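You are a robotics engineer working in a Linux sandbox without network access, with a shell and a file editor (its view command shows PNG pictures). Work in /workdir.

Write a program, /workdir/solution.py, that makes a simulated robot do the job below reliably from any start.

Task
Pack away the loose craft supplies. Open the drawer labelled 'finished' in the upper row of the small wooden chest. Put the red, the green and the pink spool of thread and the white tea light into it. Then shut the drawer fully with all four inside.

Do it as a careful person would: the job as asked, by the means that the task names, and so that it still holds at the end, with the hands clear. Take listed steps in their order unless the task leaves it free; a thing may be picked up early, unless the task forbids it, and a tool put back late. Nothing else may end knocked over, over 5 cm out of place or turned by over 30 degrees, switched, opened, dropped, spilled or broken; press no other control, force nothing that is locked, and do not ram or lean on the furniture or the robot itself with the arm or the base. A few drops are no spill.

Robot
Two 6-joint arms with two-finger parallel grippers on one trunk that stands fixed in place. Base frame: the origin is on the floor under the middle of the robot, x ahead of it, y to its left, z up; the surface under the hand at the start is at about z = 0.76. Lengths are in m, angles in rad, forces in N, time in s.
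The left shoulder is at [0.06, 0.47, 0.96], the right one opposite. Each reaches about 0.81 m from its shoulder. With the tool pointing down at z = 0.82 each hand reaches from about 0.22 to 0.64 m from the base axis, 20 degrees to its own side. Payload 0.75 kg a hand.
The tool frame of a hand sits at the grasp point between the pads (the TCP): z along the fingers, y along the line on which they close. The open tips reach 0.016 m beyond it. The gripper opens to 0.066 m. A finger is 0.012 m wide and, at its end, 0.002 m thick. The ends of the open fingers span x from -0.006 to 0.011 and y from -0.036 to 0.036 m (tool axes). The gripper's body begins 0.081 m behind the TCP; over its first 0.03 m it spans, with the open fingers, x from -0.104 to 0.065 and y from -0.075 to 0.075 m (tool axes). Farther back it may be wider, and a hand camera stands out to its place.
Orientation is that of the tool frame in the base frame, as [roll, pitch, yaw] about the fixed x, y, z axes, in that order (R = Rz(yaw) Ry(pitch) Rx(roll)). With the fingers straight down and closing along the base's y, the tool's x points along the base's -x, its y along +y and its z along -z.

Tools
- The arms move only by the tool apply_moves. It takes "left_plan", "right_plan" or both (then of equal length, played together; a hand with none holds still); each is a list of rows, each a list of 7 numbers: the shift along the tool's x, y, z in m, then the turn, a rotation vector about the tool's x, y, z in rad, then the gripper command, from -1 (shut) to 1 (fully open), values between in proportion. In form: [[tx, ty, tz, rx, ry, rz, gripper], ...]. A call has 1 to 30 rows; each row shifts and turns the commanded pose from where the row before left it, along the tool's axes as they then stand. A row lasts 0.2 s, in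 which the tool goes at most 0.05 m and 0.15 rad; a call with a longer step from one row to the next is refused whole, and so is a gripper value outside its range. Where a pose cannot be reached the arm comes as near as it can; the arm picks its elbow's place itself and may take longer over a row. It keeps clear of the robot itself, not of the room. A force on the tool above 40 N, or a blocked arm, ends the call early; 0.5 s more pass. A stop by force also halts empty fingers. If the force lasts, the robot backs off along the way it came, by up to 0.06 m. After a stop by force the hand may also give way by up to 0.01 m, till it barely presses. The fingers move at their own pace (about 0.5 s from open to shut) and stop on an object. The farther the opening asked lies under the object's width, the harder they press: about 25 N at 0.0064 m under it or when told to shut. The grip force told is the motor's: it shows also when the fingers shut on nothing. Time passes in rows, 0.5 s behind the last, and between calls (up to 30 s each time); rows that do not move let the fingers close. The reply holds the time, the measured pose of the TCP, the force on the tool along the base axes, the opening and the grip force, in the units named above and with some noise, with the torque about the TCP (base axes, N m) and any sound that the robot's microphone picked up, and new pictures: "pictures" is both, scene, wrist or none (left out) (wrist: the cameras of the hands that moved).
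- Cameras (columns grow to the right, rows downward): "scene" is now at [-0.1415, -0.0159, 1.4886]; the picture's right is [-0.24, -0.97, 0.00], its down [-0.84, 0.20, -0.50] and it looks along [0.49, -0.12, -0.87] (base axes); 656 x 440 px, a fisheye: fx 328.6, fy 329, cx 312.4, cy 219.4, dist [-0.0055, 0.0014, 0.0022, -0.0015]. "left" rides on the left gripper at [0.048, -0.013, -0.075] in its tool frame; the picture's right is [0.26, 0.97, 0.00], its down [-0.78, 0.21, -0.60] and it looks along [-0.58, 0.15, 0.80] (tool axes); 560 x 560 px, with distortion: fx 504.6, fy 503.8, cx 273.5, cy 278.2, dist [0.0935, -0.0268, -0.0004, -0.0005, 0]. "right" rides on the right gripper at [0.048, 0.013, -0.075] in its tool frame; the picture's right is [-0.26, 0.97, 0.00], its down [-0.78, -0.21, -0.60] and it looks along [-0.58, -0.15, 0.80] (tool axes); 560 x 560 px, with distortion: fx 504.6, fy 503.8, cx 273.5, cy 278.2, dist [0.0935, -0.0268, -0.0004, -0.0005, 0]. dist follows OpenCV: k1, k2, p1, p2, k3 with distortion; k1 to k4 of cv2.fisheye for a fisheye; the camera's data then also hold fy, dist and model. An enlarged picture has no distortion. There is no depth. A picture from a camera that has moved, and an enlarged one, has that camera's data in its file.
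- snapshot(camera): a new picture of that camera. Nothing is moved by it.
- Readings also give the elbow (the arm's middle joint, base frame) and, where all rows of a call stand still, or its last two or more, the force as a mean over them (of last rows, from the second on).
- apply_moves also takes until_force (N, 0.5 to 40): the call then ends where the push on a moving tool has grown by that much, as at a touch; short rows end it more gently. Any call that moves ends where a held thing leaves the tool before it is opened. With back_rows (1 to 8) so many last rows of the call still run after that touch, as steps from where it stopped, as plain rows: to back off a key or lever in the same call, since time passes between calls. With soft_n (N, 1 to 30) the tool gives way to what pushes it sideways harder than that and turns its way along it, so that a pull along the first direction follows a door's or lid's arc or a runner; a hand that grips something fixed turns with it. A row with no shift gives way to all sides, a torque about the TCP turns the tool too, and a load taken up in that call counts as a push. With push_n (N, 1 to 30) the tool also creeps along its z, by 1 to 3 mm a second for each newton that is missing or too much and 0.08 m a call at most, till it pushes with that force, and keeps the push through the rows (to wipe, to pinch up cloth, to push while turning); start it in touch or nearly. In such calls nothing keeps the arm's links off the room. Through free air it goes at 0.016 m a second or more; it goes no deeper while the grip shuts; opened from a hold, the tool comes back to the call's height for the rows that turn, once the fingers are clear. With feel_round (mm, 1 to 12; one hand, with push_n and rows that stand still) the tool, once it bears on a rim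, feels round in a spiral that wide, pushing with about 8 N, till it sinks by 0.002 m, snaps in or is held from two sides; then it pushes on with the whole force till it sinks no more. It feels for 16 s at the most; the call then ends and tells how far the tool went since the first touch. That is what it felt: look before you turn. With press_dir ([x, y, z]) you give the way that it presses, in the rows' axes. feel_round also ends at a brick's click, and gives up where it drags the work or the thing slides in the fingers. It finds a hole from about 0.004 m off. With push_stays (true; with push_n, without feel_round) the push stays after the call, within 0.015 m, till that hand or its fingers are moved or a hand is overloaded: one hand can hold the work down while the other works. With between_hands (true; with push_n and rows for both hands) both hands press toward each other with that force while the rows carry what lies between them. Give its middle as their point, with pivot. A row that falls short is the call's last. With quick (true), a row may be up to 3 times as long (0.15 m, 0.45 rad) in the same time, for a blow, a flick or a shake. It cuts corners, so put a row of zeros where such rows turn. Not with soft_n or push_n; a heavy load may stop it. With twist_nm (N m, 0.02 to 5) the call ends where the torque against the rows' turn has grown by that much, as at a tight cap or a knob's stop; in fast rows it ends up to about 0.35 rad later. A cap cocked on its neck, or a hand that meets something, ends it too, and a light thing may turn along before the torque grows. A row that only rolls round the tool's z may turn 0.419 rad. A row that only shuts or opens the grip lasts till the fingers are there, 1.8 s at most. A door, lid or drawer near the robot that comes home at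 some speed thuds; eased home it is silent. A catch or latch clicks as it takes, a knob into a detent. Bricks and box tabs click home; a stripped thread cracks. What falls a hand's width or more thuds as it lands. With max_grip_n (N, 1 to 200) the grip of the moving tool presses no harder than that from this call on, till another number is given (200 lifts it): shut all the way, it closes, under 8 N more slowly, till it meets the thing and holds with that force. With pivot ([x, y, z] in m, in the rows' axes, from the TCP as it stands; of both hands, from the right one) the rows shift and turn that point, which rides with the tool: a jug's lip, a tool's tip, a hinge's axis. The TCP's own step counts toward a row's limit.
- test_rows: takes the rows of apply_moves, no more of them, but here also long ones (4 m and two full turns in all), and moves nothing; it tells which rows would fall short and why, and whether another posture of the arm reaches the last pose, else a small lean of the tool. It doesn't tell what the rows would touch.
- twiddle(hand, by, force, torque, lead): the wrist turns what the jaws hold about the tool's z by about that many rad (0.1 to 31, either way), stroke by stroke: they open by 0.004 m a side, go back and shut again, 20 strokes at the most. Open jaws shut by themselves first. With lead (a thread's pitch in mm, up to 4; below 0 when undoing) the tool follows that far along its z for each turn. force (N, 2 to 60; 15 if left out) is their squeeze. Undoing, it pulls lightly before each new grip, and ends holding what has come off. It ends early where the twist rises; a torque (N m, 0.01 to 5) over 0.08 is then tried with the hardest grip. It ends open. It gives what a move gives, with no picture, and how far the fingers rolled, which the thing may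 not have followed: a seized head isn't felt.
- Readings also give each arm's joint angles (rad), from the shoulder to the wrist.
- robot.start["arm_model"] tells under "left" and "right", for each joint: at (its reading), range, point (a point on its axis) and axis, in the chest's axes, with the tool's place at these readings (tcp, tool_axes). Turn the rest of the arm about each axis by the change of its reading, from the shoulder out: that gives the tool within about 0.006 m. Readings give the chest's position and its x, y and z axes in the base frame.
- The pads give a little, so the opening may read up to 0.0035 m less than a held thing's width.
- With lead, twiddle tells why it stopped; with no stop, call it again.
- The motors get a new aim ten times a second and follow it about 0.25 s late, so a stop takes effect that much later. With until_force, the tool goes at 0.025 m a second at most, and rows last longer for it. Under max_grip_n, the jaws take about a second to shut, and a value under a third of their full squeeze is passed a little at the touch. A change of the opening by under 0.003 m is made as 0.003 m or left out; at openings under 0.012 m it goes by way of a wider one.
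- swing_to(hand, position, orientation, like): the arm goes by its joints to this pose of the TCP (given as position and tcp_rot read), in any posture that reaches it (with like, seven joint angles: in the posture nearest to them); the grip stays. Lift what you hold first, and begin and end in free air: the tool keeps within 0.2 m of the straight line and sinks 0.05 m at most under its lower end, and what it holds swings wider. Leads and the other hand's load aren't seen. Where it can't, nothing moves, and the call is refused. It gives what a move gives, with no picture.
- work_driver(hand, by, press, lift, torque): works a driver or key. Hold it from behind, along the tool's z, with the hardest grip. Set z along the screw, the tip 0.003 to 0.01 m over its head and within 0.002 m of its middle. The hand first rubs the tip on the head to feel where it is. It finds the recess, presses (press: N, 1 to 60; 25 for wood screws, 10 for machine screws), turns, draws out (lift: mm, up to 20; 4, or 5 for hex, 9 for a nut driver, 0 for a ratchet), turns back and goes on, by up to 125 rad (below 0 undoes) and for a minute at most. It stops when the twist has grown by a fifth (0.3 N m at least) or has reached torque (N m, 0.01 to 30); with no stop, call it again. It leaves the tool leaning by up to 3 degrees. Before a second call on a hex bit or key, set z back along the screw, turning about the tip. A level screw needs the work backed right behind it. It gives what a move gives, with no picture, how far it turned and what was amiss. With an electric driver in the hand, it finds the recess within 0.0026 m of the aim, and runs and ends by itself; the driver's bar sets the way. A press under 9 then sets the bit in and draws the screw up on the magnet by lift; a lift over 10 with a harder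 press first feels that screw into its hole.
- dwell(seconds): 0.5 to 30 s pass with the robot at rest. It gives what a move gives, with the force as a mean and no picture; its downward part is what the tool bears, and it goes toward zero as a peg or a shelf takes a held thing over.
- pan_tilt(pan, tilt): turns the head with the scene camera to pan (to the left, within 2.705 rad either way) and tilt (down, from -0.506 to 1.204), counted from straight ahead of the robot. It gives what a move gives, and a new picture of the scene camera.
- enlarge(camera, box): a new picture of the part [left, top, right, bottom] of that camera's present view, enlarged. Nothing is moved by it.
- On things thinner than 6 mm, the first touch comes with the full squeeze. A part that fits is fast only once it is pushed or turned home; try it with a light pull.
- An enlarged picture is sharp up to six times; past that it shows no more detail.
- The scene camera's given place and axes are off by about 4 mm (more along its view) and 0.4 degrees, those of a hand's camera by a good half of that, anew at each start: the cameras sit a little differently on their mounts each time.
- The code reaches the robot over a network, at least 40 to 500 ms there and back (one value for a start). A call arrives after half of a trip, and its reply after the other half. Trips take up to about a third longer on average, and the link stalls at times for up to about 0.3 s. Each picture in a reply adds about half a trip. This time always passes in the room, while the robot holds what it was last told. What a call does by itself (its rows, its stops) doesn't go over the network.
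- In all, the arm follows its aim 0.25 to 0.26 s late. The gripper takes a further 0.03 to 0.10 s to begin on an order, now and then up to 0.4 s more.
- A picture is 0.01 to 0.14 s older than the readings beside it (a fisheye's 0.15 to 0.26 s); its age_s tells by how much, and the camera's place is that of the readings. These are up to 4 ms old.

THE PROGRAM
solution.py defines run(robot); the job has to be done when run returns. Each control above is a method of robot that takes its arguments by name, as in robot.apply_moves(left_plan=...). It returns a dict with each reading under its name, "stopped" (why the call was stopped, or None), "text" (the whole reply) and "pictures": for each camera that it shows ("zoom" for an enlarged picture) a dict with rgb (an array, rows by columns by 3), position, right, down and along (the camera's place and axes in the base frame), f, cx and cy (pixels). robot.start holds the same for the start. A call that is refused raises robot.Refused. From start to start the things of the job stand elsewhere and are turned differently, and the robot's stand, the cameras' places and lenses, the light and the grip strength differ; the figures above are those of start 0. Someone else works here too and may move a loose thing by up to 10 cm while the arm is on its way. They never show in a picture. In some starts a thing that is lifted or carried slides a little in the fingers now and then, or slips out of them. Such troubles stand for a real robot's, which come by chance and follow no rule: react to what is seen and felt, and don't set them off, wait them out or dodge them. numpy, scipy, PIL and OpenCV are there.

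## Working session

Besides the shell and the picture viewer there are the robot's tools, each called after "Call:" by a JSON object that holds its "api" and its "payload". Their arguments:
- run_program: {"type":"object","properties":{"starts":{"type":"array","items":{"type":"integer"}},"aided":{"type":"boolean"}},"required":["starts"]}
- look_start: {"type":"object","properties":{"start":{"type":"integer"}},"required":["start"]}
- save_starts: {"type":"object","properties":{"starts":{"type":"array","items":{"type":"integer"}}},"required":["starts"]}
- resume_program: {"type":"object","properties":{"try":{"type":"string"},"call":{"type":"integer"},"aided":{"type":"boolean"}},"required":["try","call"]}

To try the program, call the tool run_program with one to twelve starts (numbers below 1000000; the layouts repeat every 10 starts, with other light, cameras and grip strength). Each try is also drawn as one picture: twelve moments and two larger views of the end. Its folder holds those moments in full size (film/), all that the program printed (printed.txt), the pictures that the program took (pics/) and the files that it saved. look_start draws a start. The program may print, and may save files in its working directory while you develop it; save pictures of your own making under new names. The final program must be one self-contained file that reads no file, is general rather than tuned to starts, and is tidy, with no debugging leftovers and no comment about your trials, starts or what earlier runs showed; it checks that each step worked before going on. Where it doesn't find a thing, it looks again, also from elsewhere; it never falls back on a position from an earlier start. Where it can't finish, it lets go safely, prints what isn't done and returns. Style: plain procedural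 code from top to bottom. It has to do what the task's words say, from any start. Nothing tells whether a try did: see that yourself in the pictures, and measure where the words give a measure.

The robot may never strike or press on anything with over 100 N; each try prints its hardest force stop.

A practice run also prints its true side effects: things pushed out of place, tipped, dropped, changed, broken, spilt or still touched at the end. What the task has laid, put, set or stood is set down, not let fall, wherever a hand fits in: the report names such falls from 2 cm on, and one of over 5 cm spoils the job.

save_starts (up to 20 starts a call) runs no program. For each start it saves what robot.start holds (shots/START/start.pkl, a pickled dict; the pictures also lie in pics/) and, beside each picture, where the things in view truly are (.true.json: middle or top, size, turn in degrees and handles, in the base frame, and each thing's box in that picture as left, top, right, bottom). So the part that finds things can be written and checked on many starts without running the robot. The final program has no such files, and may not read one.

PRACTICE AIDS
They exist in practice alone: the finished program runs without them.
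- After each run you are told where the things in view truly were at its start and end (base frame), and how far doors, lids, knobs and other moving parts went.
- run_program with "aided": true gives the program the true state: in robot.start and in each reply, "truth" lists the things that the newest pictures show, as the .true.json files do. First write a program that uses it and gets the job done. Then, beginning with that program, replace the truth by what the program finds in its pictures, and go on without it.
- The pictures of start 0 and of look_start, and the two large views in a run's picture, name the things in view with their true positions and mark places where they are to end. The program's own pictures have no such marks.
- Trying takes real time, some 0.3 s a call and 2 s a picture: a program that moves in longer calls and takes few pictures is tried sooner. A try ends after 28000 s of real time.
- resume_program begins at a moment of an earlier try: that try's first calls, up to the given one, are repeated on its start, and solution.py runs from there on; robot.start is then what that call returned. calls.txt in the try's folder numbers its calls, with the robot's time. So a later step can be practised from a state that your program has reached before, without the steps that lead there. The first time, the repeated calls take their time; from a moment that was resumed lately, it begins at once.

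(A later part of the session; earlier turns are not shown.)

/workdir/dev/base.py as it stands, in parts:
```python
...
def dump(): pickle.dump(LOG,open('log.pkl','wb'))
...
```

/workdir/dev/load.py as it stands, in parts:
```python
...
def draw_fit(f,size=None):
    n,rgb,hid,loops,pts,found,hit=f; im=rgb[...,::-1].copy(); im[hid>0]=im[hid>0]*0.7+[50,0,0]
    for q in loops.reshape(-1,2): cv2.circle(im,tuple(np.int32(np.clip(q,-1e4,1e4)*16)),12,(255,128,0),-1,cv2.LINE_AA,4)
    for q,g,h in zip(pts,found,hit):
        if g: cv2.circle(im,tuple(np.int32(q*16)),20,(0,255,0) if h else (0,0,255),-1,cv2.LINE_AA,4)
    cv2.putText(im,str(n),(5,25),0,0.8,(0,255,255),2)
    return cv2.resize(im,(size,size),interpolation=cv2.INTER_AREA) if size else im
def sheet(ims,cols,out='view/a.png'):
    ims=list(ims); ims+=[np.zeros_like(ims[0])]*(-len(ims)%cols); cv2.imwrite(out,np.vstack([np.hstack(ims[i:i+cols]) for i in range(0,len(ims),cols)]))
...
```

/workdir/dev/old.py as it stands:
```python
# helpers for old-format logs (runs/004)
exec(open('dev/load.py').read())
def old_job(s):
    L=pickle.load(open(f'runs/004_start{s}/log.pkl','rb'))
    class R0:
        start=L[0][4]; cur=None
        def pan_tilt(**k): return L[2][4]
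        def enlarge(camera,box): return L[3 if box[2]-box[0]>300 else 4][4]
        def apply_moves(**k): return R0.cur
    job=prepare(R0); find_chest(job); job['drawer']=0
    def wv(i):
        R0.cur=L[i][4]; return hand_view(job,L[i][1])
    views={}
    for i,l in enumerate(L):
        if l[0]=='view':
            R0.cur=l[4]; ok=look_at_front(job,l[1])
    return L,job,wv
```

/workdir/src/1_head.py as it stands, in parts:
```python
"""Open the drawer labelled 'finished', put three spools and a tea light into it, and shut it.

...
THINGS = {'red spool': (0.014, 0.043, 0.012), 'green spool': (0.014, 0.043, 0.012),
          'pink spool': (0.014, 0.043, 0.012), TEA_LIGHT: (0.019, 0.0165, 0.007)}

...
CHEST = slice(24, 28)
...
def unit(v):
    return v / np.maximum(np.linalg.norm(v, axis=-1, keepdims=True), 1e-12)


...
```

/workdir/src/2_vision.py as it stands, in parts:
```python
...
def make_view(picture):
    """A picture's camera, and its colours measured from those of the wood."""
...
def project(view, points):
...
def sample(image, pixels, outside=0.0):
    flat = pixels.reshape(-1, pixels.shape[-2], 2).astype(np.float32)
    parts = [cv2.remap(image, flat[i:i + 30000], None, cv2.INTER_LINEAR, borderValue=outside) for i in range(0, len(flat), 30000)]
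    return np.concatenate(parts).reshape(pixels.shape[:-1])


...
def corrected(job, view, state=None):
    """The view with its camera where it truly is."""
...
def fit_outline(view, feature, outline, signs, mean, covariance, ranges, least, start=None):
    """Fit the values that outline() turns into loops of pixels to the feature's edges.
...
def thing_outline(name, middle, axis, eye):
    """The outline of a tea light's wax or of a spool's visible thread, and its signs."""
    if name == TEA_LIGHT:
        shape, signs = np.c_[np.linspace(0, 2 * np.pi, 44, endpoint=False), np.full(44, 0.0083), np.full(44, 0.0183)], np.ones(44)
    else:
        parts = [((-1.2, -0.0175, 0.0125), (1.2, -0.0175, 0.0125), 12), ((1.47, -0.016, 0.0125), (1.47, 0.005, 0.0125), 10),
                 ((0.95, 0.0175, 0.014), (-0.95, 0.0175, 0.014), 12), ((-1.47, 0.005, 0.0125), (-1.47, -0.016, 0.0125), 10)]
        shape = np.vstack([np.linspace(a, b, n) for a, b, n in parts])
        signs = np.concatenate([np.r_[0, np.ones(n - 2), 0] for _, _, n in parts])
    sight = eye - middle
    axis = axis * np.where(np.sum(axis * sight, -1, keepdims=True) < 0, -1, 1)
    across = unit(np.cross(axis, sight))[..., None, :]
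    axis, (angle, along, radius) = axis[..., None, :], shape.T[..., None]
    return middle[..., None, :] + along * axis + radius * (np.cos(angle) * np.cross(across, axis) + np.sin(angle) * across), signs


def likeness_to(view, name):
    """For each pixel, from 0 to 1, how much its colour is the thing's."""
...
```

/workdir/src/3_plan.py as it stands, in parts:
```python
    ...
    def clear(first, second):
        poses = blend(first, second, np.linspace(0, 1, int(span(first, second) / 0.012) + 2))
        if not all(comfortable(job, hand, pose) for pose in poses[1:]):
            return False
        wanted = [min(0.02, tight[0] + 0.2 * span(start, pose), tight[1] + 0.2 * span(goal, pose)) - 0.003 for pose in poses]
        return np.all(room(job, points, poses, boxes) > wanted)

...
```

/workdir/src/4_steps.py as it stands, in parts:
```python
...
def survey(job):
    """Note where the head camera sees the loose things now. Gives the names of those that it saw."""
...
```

View /workdir/view/a.png

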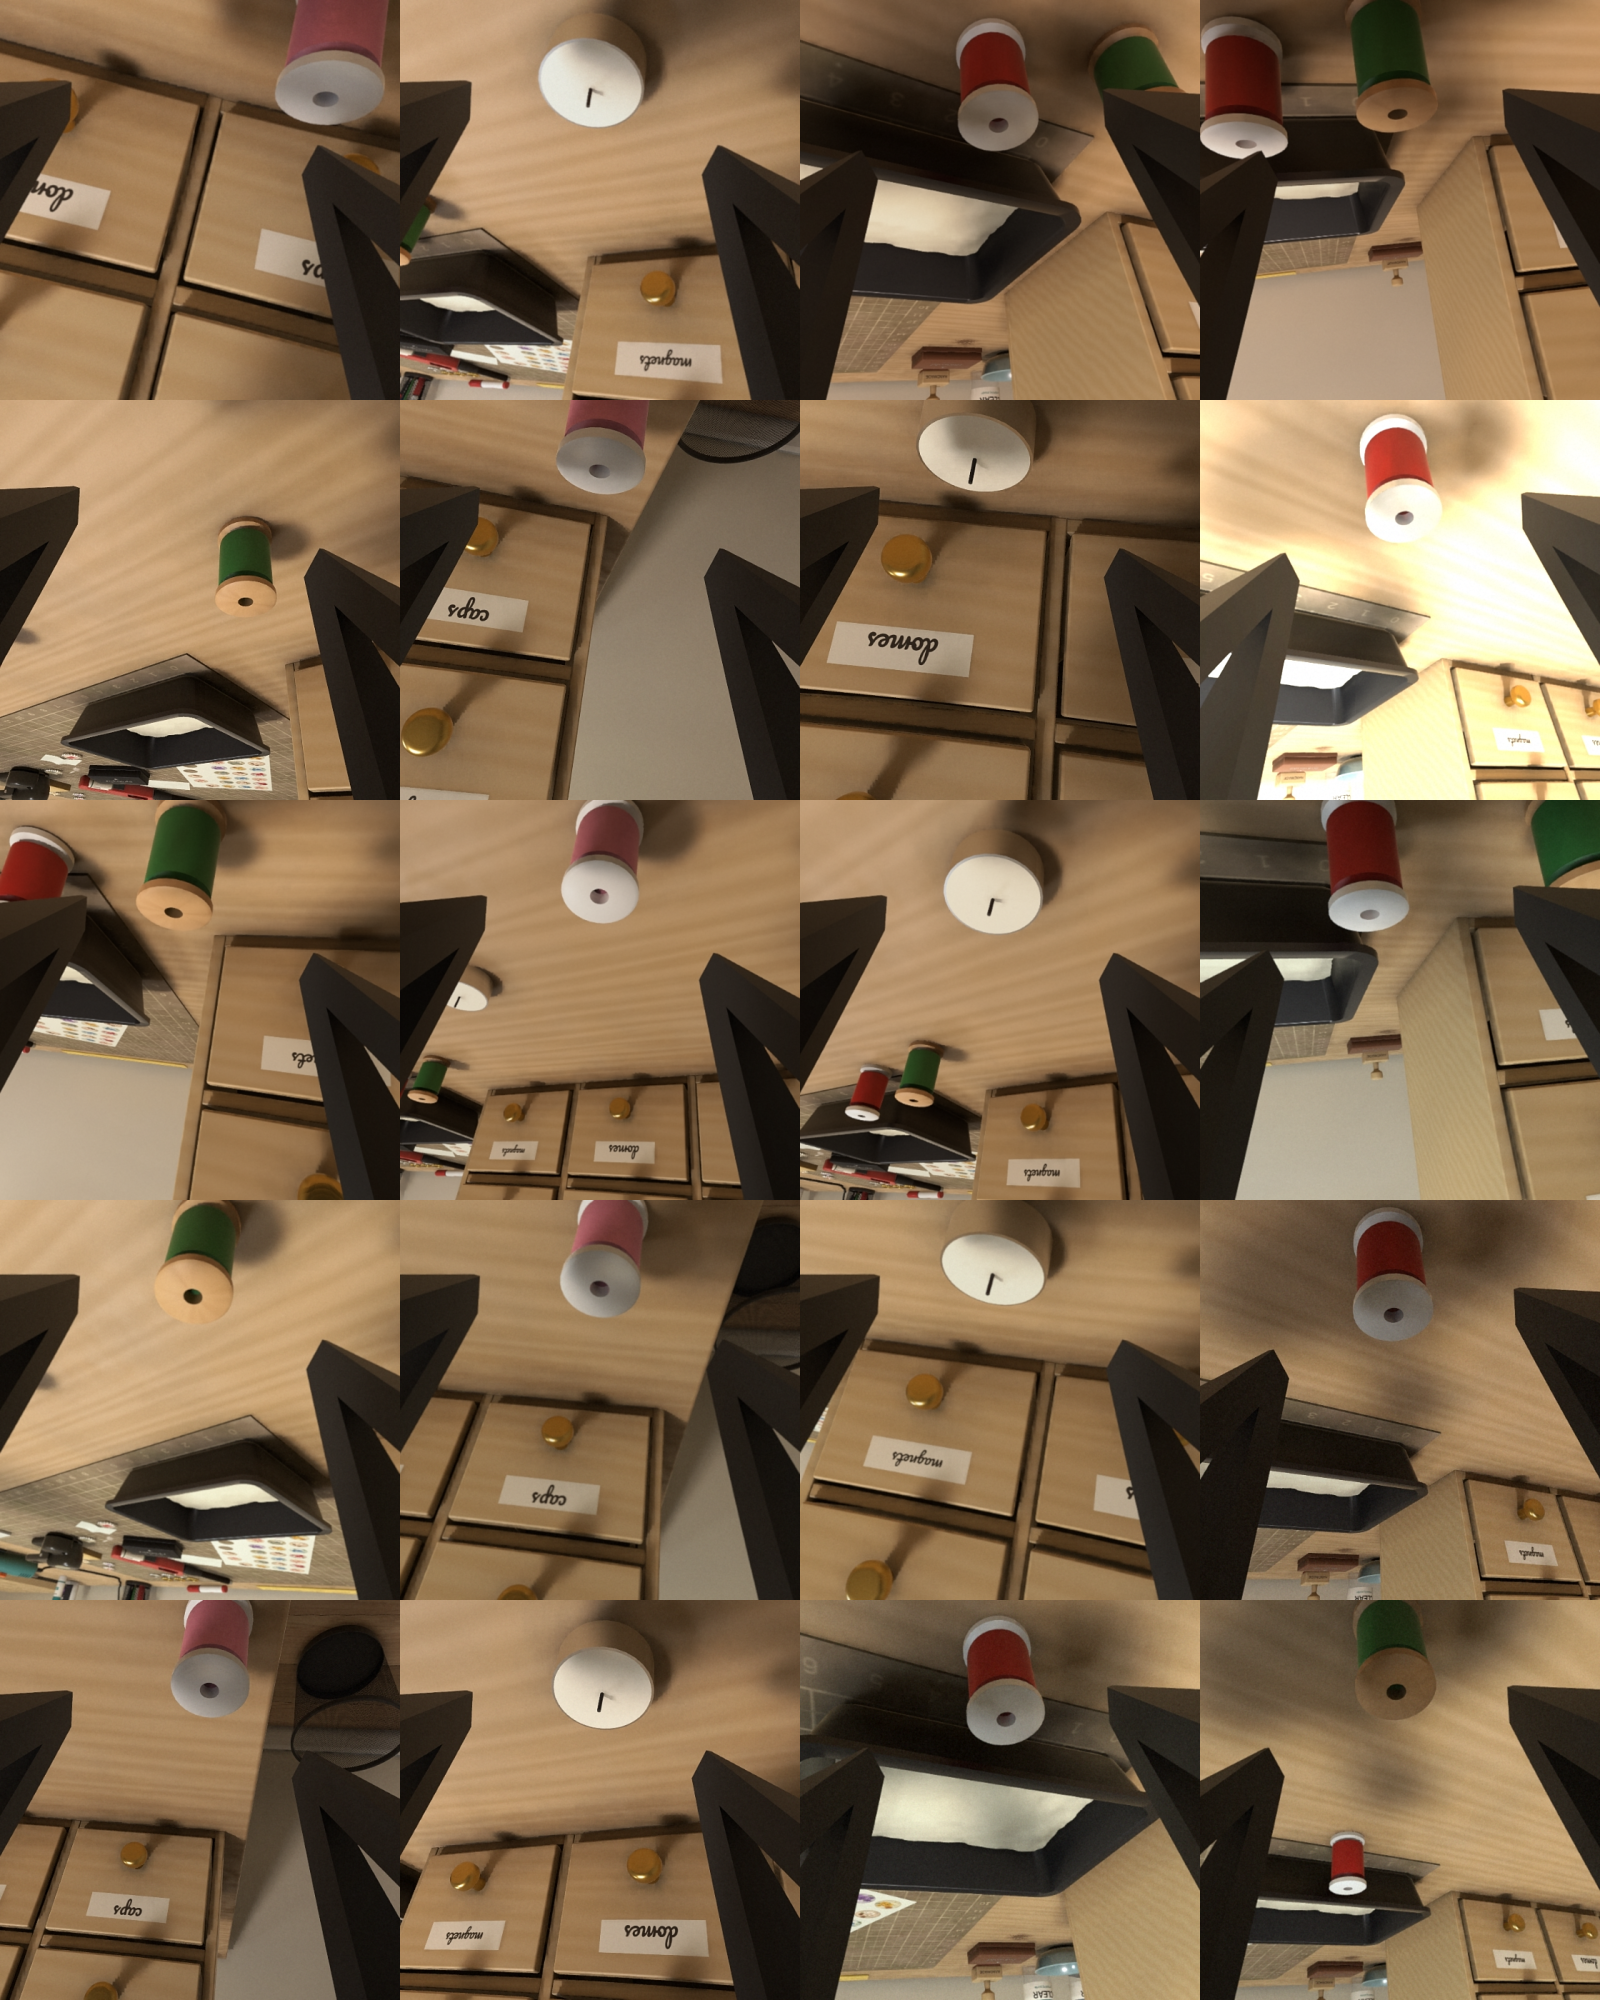

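```bash
cd /workdir; cat > /tmp/t5.py <<'E'
exec(open('dev/old.py').read())
import types
D=[]
for s in (21,26,33,47,58):
    L,job,wv=old_job(s)
    K=[t for t in L[2][4]['truth'] if t['name']=='finished drawer'][0]['handles'][0]; off=job['state'][CHEST][:3]-[0.554,K[1]+0.128,0.76]
    print(s,'off',off*1000)
    for i,l in enumerate(L):
        if l[0] in('near','above','thing','all'):
            v=corrected(job,wv(i)) if l[1] else corrected(job,make_view(l[4]['pictures']['zoom']))
            T=[(t['name'],np.array(t['centre'])+off) for t in l[4]['truth'] if t['name'] in('thread spool','tea light')]
            D.append((s,i,l[0],v,T,job['state'][CHEST][2]))
pickle.dump(D,open('/tmp/D.pkl','wb'))
E
python3 /tmp/t5.py
cat > /tmp/t6.py <<'E'
exec(open('dev/old.py').read())
D=pickle.load(open('/tmp/D.pkl','rb'))
def outl(name,middle,eye,dims):
    axis=UP
    if name == TEA_LIGHT:
        shape, signs = np.c_[np.linspace(0, 2 * np.pi, 44, endpoint=False), np.full(44, dims[0]), np.full(44, dims[1])], np.ones(44)
    else:
        r,R,b,t=dims
        parts = [((-1.2, -b, r), (1.2, -b, r), 12), ((1.47, -0.016, r), (1.47, 0.005, r), 10),
                 ((0.95, t, R), (-0.95, t, R), 12), ((-1.47, 0.005, r), (-1.47, -0.016, r), 10)]
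        shape = np.vstack([np.linspace(a, b, n) for a, b, n in parts])
        signs = np.concatenate([np.r_[0, np.ones(n - 2), 0] for _, _, n in parts])
    sight = eye - middle
    across = unit(np.cross(axis, sight))[..., None, :]
    axis, (angle, along, radius) = axis[..., None, :], shape.T[..., None]
    return middle[..., None, :] + along * axis + radius * (np.cos(angle) * np.cross(across, axis) + np.sin(angle) * across), signs
ims=[]
for s,i,tag,v,T,tz in D:
    if tag not in('near','above'): continue
    for n,c in T:
        px=project(v,c[None])[0]
        if not(60<px[0]<500 and 20<px[1]<300) or np.linalg.norm(c-v['eye'])>0.25: continue
        if n=='tea light': name=TEA_LIGHT; d0=[0.0083,0.0183]; c=c*[1,1,0]+[0,0,tz+0.0165/2]
        else:
            p=project(v,(c-0.008*UP)[None])[None]
            sc=[sample(cv2.blur(likeness_to(v,k),(15,15)),p)[0,0] for k in list(THINGS)[:3]]; name=list(THINGS)[np.argmax(sc)]; d0=[0.0118,0.014,0.0185,0.0185]; c=c*[1,1,0]+[0,0,tz+0.0215]
        sg=outl(name,c,v['eye'],d0)[1]
        f=lambda x: project(v,outl(name,x[:3],v['eye'],x[3:])[0])
        sd=[0.001,0.001,0.0002]+[0.002]*len(d0)
        if len(d0)==4: sd[4]=1e-5
        x,_,h,sh=fit_outline(v,likeness_to(v,name),f,sg,np.r_[c,d0],np.diag(np.square(sd)),(12,8,5,4),0.12)
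        print(s,i,tag,name,np.round((x[:3]-c)*1000,1),np.round(x[3:]*1000,1),h,round(sh,2))
        im=draw_fit(_FITS[-1]); lk=np.uint8(255*likeness_to(v,name))[...,None].repeat(3,2)
        x0,y0=np.int32(np.clip(px-110,0,560-220)); ims.append(np.hstack([im[y0:y0+220,x0:x0+220],lk[y0:y0+220,x0:x0+220]]))
sheet(ims[:32],4)
E
python3 /tmp/t6.py
```

```text
21 off [ 2.8191 -2.3743 -0.7898]
26 off [-1.6116  0.7908  0.9805]
33 off [ 4.7437 -2.1775 -0.5838]
47 off [ 5.5939 -3.4036 -1.0997]
58 off [ 4.9526  0.1482 -0.6564]
21 17 near pink spool [-0.5  1.1 -0. ] [12.6 14.  18.5 18.2] 23 1.0
21 19 above white tea light [-1.8 -0.8 -0. ] [ 6.4 19.3] 35 1.0
21 20 near white tea light [-1.6 -0.3 -0. ] [ 5.1 19.3] 44 1.0
21 23 above red spool [-0.6 -0.4 -0. ] [12.3 14.  16.  14.4] 32 0.97
21 23 above green spool [-0.8 -0.  -0. ] [12.2 14.  16.3 14.9] 36 1.0
21 24 near red spool [-0.5  0.6 -0. ] [12.6 14.  15.6 15.2] 36 1.0
21 24 near green spool [-1.1  1.5  0. ] [12.4 14.  15.9 18.5] 20 1.0
21 26 above red spool [-0.9 -0.8 -0. ] [12.1 14.  18.5 14.9] 26 1.0
21 27 near red spool [-0.1 -0.9 -0. ] [12.4 14.  16.1 15.9] 36 1.0
21 27 near green spool [-0.2  0.6 -0. ] [12.5 14.  16.4 15.8] 32 1.0
26 16 above green spool [ 0.3 -0.5  0. ] [12.1 14.  15.  16.4] 36 1.0
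26 17 near green spool [-0.1 -0.5  0. ] [12.2 14.  15.5 15.9] 36 1.0
26 19 above pink spool [ 0.3 -0.4  0. ] [12.8 14.  15.2 16.2] 30 1.0
26 20 near red spool [0. 0. 0.] [11.8 14.  18.5 18.5] 0 0.0
26 22 above white tea light [-0.5 -0.2 -0. ] [ 6.1 18.7] 38 1.0
26 23 near white tea light [-0.3 -0.9 -0. ] [ 7.7 18.6] 44 1.0
26 26 above red spool [ 0.9 -0.6  0. ] [12.  14.  15.5 16.2] 29 0.97
26 27 near red spool [ 0.8 -0.   0. ] [12.2 14.  14.5 16.1] 36 1.0
33 16 above green spool [-0.9 -0.9 -0. ] [12.2 14.  18.5 16.3] 24 1.0
33 17 near green spool [-0.2 -1.8  0. ] [12.4 14.  14.9 16.9] 36 1.0
33 19 above pink spool [-1.2  0.7 -0. ] [12.6 14.  18.1 14.9] 27 1.0
33 20 near pink spool [-0.2 -0.2 -0. ] [12.5 14.  15.8 15.7] 36 1.0
33 22 above white tea light [-1.2  0.2 -0. ] [ 5.8 19.3] 44 1.0
33 23 near white tea light [-1.  -0.7 -0. ] [ 7.6 19.1] 44 1.0
33 26 above red spool [-0.   0.1 -0. ] [12.5 14.  18.5 18.5] 12 0.55
33 27 near red spool [ 0.  -0.8 -0. ] [12.7 14.  19.1 18.5] 26 0.72
47 17 near green spool [-0.8 -1.1  0. ] [12.3 14.  15.4 16.1] 36 1.0
47 19 above pink spool [-1.1  0.2 -0. ] [12.7 14.  18.4 16. ] 26 0.96
47 20 near pink spool [ 0.4 -0.5  0. ] [12.7 14.  15.2 16.2] 30 1.0
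47 22 above white tea light [-0.8 -1.2 -0. ] [ 6.9 18.9] 37 1.0
47 23 near white tea light [-0.6 -0.7 -0. ] [ 6.3 18.7] 44 1.0
47 26 above red spool [-2.4  0.6 -0. ] [12.3 14.  18.5 15. ] 24 1.0
47 27 near red spool [-1.4  0.4 -0. ] [12.7 14.  17.  14.1] 36 1.0
58 16 above pink spool [-1.1  0.  -0. ] [12.8 14.  18.3 15.9] 27 1.0
58 17 near pink spool [-0.7  0.3 -0. ] [12.9 14.  16.7 14.9] 31 1.0
58 19 above white tea light [-1.5 -0.8 -0. ] [ 5.9 19.2] 44 1.0
58 20 near white tea light [-1.2 -0.7 -0. ] [ 5.7 19.1] 44 1.0
58 23 above red spool [-0.2 -1.8 -0. ] [12.3 14.  16.4 14.1] 30 0.94
58 24 near red spool [ 0.1 -2.6 -0. ] [12.7 14.  16.8 13.9] 36 1.0
58 26 above green spool [-1.2 -0.1 -0. ] [12.4 14.  17.5 15.3] 27 0.96
58 27 near green spool [-0.8 -0.  -0. ] [12.6 14.  16.6 14.9] 33 1.0
```

View /workdir/view/a.png

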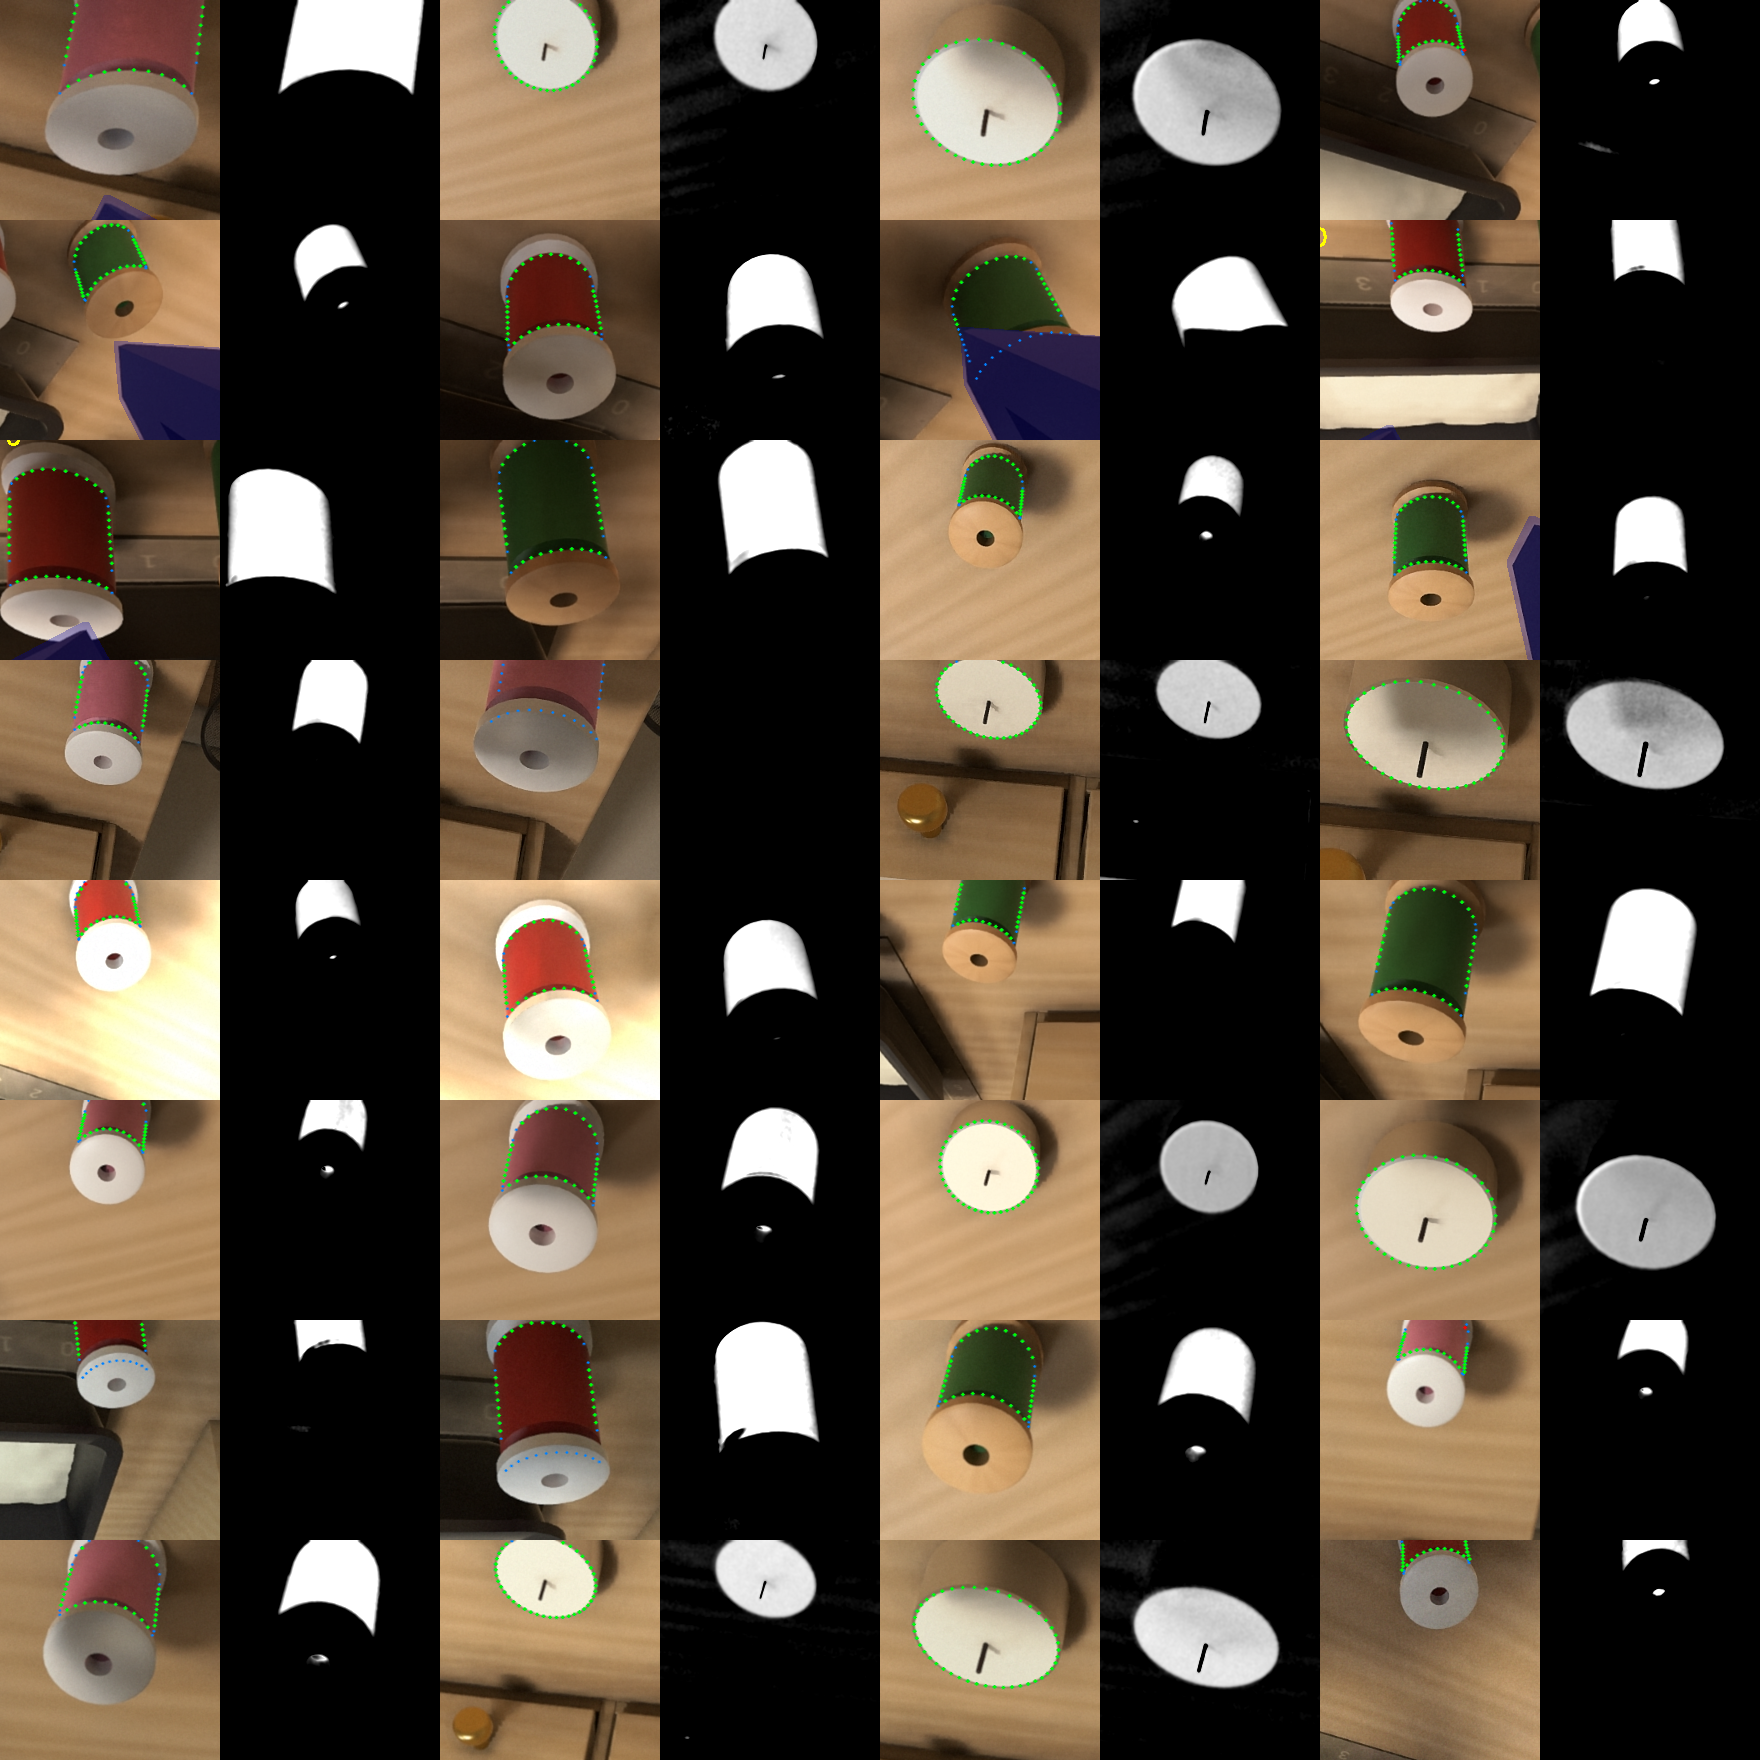

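```bash
cd /workdir; python3 - <<'E'
s=open('src/2_vision.py').read()
s=s.replace("np.full(44, 0.0083), np.full(44, 0.0183)","np.full(44, 0.0073), np.full(44, 0.019)")
s=s.replace("""((-1.2, -0.0175, 0.0125), (1.2, -0.0175, 0.0125), 12), ((1.47, -0.016, 0.0125), (1.47, 0.005, 0.0125), 10),
                 ((0.95, 0.0175, 0.014), (-0.95, 0.0175, 0.014), 12), ((-1.47, 0.005, 0.0125), (-1.47, -0.016, 0.0125), 10)]""",
"""((-1.2, -0.016, 0.0125), (1.2, -0.016, 0.0125), 12), ((1.47, -0.015, 0.0125), (1.47, 0.005, 0.0125), 10),
                 ((0.95, 0.016, 0.014), (-0.95, 0.016, 0.014), 12), ((-1.47, 0.005, 0.0125), (-1.47, -0.015, 0.0125), 10)]""")
open('src/2_vision.py','w').write(s)
s=open('src/1_head.py').read()
s=s.replace("(0.019, 0.0165, 0.007)","(0.019, 0.0155, 0.007)")
open('src/1_head.py','w').write(s)
E
cat > /tmp/t7.py <<'E'
exec(open('dev/old.py').read())
ims=[]
for s in (21,26,33,47,58):
    L,job,wv=old_job(s); _NOTES.clear(); _FITS.clear()
    t1=time.time(); survey(job); print(s,round(time.time()-t1,1))
    T=[t['centre'] for t in L[2][4]['truth'] if t['name'] in('thread spool','tea light')]
    K=[t for t in L[2][4]['truth'] if t['name']=='finished drawer'][0]['handles'][0]; off=job['state'][CHEST][:3]-[0.554,K[1]+0.128,0.76]
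    for n,th in job['things'].items(): d=th['middle']-off-np.array(T); print('   ',n,np.round(d[np.argmin(np.linalg.norm(d,axis=1))]*1000,1),th['hits'],round(th['share'],2),np.round(th['axis'],2))
    print('\n'.join(_NOTES))
    v=corrected(job,job['survey'])
    for c in T:
        x0,y0=np.int32(project(v,np.array([c])+off)[0]-25)
        row=[v['rgb'][y0:y0+50,x0:x0+50,::-1]]+[np.uint8(255*likeness_to(v,n))[y0:y0+50,x0:x0+50,None].repeat(3,2) for n in THINGS]
        ims.append(cv2.resize(np.hstack(row),None,fx=2.4,fy=2.4))
sheet(ims,2)
E
python3 /tmp/t7.py
```

```text
21 0.5
    green spool [-1.2  0.3  0.5] 30 0.83 [-0.  0.  1.]
    pink spool [0.2 0.4 0.8] 36 1.0 [-0. -0.  1.]
    white tea light [-1.8  0.4 -3.8] 44 1.0 [-0. -0.  1.]
[  0 t=0] match red spool [([0.4721, -0.1427, 0.7806], np.float64(1.0), 21, np.float64(0.58)), ([0.4667, -0.1388, 0.7733], np.float64(0.0), 15, np.float64(0.42)), ([0.4688, -0.1469, 0.7732], np.float64(0.0), 13, np.float64(0.36)), ([0.4753, -0.1414, 0.7732], np.float64(-0.0), 14, np.float64(0.39))]
[  0 t=0] match green spool [([0.4546, -0.0911, 0.7807], np.float64(1.0), 30, np.float64(0.83)), ([0.4464, -0.0925, 0.7728], np.float64(0.0), 19, np.float64(0.53)), ([0.4488, -0.0864, 0.7733], np.float64(0.0), 13, np.float64(0.36)), ([0.4534, -0.094, 0.773], np.float64(0.0), 14, np.float64(0.39))]
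[  0 t=0] match pink spool [([0.51, 0.232, 0.781], np.float64(1.0), 36, np.float64(1.0)), ([0.4966, 0.2271, 0.7733], np.float64(-0.0), 23, np.float64(0.64)), ([0.5008, 0.2341, 0.773], np.float64(0.0), 23, np.float64(0.64)), ([0.5051, 0.2258, 0.7731], np.float64(-0.0), 21, np.float64(0.58))]
[  0 t=0] match white tea light [([0.4968, -0.1463, 0.7669], np.float64(1.0), 26, np.float64(0.59)), ([0.408, 0.0731, 0.7674], np.float64(1.0), 44, np.float64(1.0)), ([0.5308, 0.2431, 0.7667], np.float64(1.0), 27, np.float64(0.61)), ([0.6104, -0.106, 0.7671], np.float64(1.0), 21, np.float64(0.48))]
26 0.5
    red spool [-0.9 -0.5  0.4] 26 0.72 [-0.  0.  1.]
    green spool [-0.3 -0.3  0.7] 34 0.94 [-0. -0.  1.]
    pink spool [-0.2  0.9  0.5] 36 1.0 [-0. -0.  1.]
    white tea light [-1.1  0.2 -4.3] 44 1.0 [0. 0. 1.]
[  0 t=0] match red spool [([0.3844, -0.1207, 0.7824], np.float64(1.0), 26, np.float64(0.72)), ([0.3783, -0.1214, 0.775], np.float64(0.0), 16, np.float64(0.44)), ([0.3815, -0.1159, 0.7749], np.float64(-0.0), 14, np.float64(0.39)), ([0.3865, -0.1225, 0.7748], np.float64(0.0), 13, np.float64(0.36))]
[  0 t=0] match green spool [([0.3561, 0.0944, 0.7827], np.float64(1.0), 34, np.float64(0.94)), ([0.3484, 0.0944, 0.775], np.float64(0.0), 18, np.float64(0.5)), ([0.3514, 0.0902, 0.775], np.float64(0.0), 13, np.float64(0.36)), ([0.3546, 0.0956, 0.775], np.float64(0.0), 13, np.float64(0.36))]
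[  0 t=0] match pink spool [([0.4472, 0.4176, 0.7825], np.float64(1.0), 36, np.float64(1.0)), ([0.435, 0.4077, 0.7749], np.float64(-0.0), 25, np.float64(0.69)), ([0.4354, 0.4151, 0.7752], np.float64(-0.0), 25, np.float64(0.69)), ([0.4446, 0.4098, 0.7748], np.float64(-0.0), 24, np.float64(0.67))]
[  0 t=0] match white tea light [([0.4699, 0.4286, 0.7685], np.float64(1.0), 25, np.float64(0.57)), ([0.4064, -0.1287, 0.7689], np.float64(1.0), 17, np.float64(0.39)), ([0.4933, 0.2629, 0.7687], np.float64(1.0), 44, np.float64(1.0)), ([0.6067, -0.0531, 0.7688], np.float64(1.0), 21, np.float64(0.48))]
33 0.5
    green spool [0.2 0.8 0.6] 34 0.94 [-0. -0.  1.]
    pink spool [0.2 1.6 0.7] 36 1.0 [-0. -0.  1.]
    white tea light [-1.4  1.1 -3.9] 44 1.0 [-0. -0.  1.]
[  0 t=0] match red spool [([0.4818, -0.0845, 0.7806], np.float64(1.0), 25, np.float64(0.69)), ([0.4752, -0.0854, 0.773], np.float64(0.0), 20, np.float64(0.56)), ([0.48, -0.0794, 0.7734], np.float64(0.0), 15, np.float64(0.42)), ([0.4827, -0.0871, 0.7733], np.float64(-0.0), 14, np.float64(0.39))]
[  0 t=0] match green spool [([0.469, -0.0073, 0.781], np.float64(1.0), 34, np.float64(0.94)), ([0.4583, -0.0076, 0.7732], np.float64(-0.0), 20, np.float64(0.56)), ([0.4628, -0.0034, 0.7736], np.float64(0.0), 13, np.float64(0.36)), ([0.463, -0.0111, 0.7736], np.float64(-0.0), 15, np.float64(0.42))]
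[  0 t=0] match pink spool [([0.2929, 0.2774, 0.7811], np.float64(1.0), 36, np.float64(1.0)), ([0.2866, 0.2719, 0.7733], np.float64(0.0), 20, np.float64(0.56)), ([0.2852, 0.2753, 0.7734], np.float64(-0.0), 19, np.float64(0.53)), ([0.2922, 0.2749, 0.7732], np.float64(0.0), 14, np.float64(0.39))]
[  0 t=0] match white tea light [([0.5067, -0.0909, 0.7671], np.float64(1.0), 26, np.float64(0.59)), ([0.3584, 0.1339, 0.7675], np.float64(1.0), 44, np.float64(1.0)), ([0.3042, 0.2893, 0.7671], np.float64(1.0), 21, np.float64(0.48)), ([0.2885, 0.2766, 0.7674], np.float64(1.0), 22, np.float64(0.5))]
47 0.5
    red spool [ 0.9 -0.9  0.6] 32 0.89 [-0.  0.  1.]
    green spool [ 0.3 -0.   0.7] 35 0.97 [-0.  0.  1.]
    pink spool [0.9 1.2 0.5] 36 1.0 [-0. -0.  1.]
    white tea light [-0.6  0.3 -4.6] 44 1.0 [0. 0. 1.]
[  0 t=0] match red spool [([0.3745, -0.1883, 0.7805], np.float64(1.0), 32, np.float64(0.89)), ([0.3659, -0.1855, 0.7727], np.float64(-0.0), 20, np.float64(0.56)), ([0.369, -0.1893, 0.7728], np.float64(0.0), 13, np.float64(0.36)), ([0.3719, -0.1835, 0.7728], np.float64(0.0), 12, np.float64(0.33))]
[  0 t=0] match green spool [([0.3719, -0.0084, 0.7806], np.float64(1.0), 35, np.float64(0.97)), ([0.3635, -0.009, 0.7728], np.float64(0.0), 22, np.float64(0.61)), ([0.3673, -0.0056, 0.7729], np.float64(0.0), 13, np.float64(0.36)), ([0.3671, -0.0116, 0.7729], np.float64(0.0), 13, np.float64(0.36))]
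[  0 t=0] match pink spool [([0.4215, 0.3418, 0.7804], np.float64(1.0), 36, np.float64(1.0)), ([0.4106, 0.3399, 0.7727], np.float64(0.0), 23, np.float64(0.64)), ([0.4096, 0.3335, 0.773], np.float64(-0.0), 23, np.float64(0.64)), ([0.4185, 0.3357, 0.7729], np.float64(-0.0), 19, np.float64(0.53))]
[  0 t=0] match white tea light [([0.462, 0.0969, 0.7663], np.float64(1.0), 44, np.float64(1.0)), ([0.3879, -0.1967, 0.7662], np.float64(1.0), 19, np.float64(0.43)), ([0.4418, 0.3489, 0.7668], np.float64(1.0), 23, np.float64(0.52)), ([0.6146, -0.1075, 0.7664], np.float64(1.0), 21, np.float64(0.48))]
58 0.5
    red spool [-1.4  0.   0.1] 26 0.72 [-0.  0.  1.]
    green spool [ 0.  -1.6  0.5] 32 0.89 [-0.  0.  1.]
    pink spool [-0.9  0.8  0.8] 36 1.0 [-0. -0.  1.]
    white tea light [-1.8  0.  -4. ] 44 1.0 [ 0. -0.  1.]
[  0 t=0] match red spool [([0.4825, -0.1758, 0.7805], np.float64(1.0), 26, np.float64(0.72)), ([0.4745, -0.1728, 0.7732], np.float64(0.0), 19, np.float64(0.53)), ([0.4777, -0.1789, 0.7733], np.float64(-0.0), 15, np.float64(0.42)), ([0.4814, -0.1708, 0.7735], np.float64(0.0), 14, np.float64(0.39))]
[  0 t=0] match green spool [([0.305, -0.2364, 0.7809], np.float64(1.0), 32, np.float64(0.89)), ([0.2973, -0.2339, 0.7733], np.float64(-0.0), 15, np.float64(0.42)), ([0.3012, -0.2307, 0.7734], np.float64(-0.0), 14, np.float64(0.39)), ([0.3027, -0.2368, 0.7732], np.float64(0.0), 13, np.float64(0.36))]
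[  0 t=0] match pink spool [([0.3681, 0.3729, 0.7811], np.float64(1.0), 36, np.float64(1.0)), ([0.3575, 0.3678, 0.7731], np.float64(0.0), 22, np.float64(0.61)), ([0.3634, 0.3645, 0.773], np.float64(-0.0), 22, np.float64(0.61)), ([0.3632, 0.373, 0.7733], np.float64(0.0), 15, np.float64(0.42))]
[  0 t=0] match white tea light [([0.5075, -0.181, 0.7668], np.float64(1.0), 25, np.float64(0.57)), ([0.3877, 0.3829, 0.7673], np.float64(1.0), 24, np.float64(0.55)), ([0.4281, 0.1952, 0.7673], np.float64(1.0), 44, np.float64(1.0)), ([0.5616, -0.1031, 0.7671], np.float64(1.0), 21, np.float64(0.48))]
```

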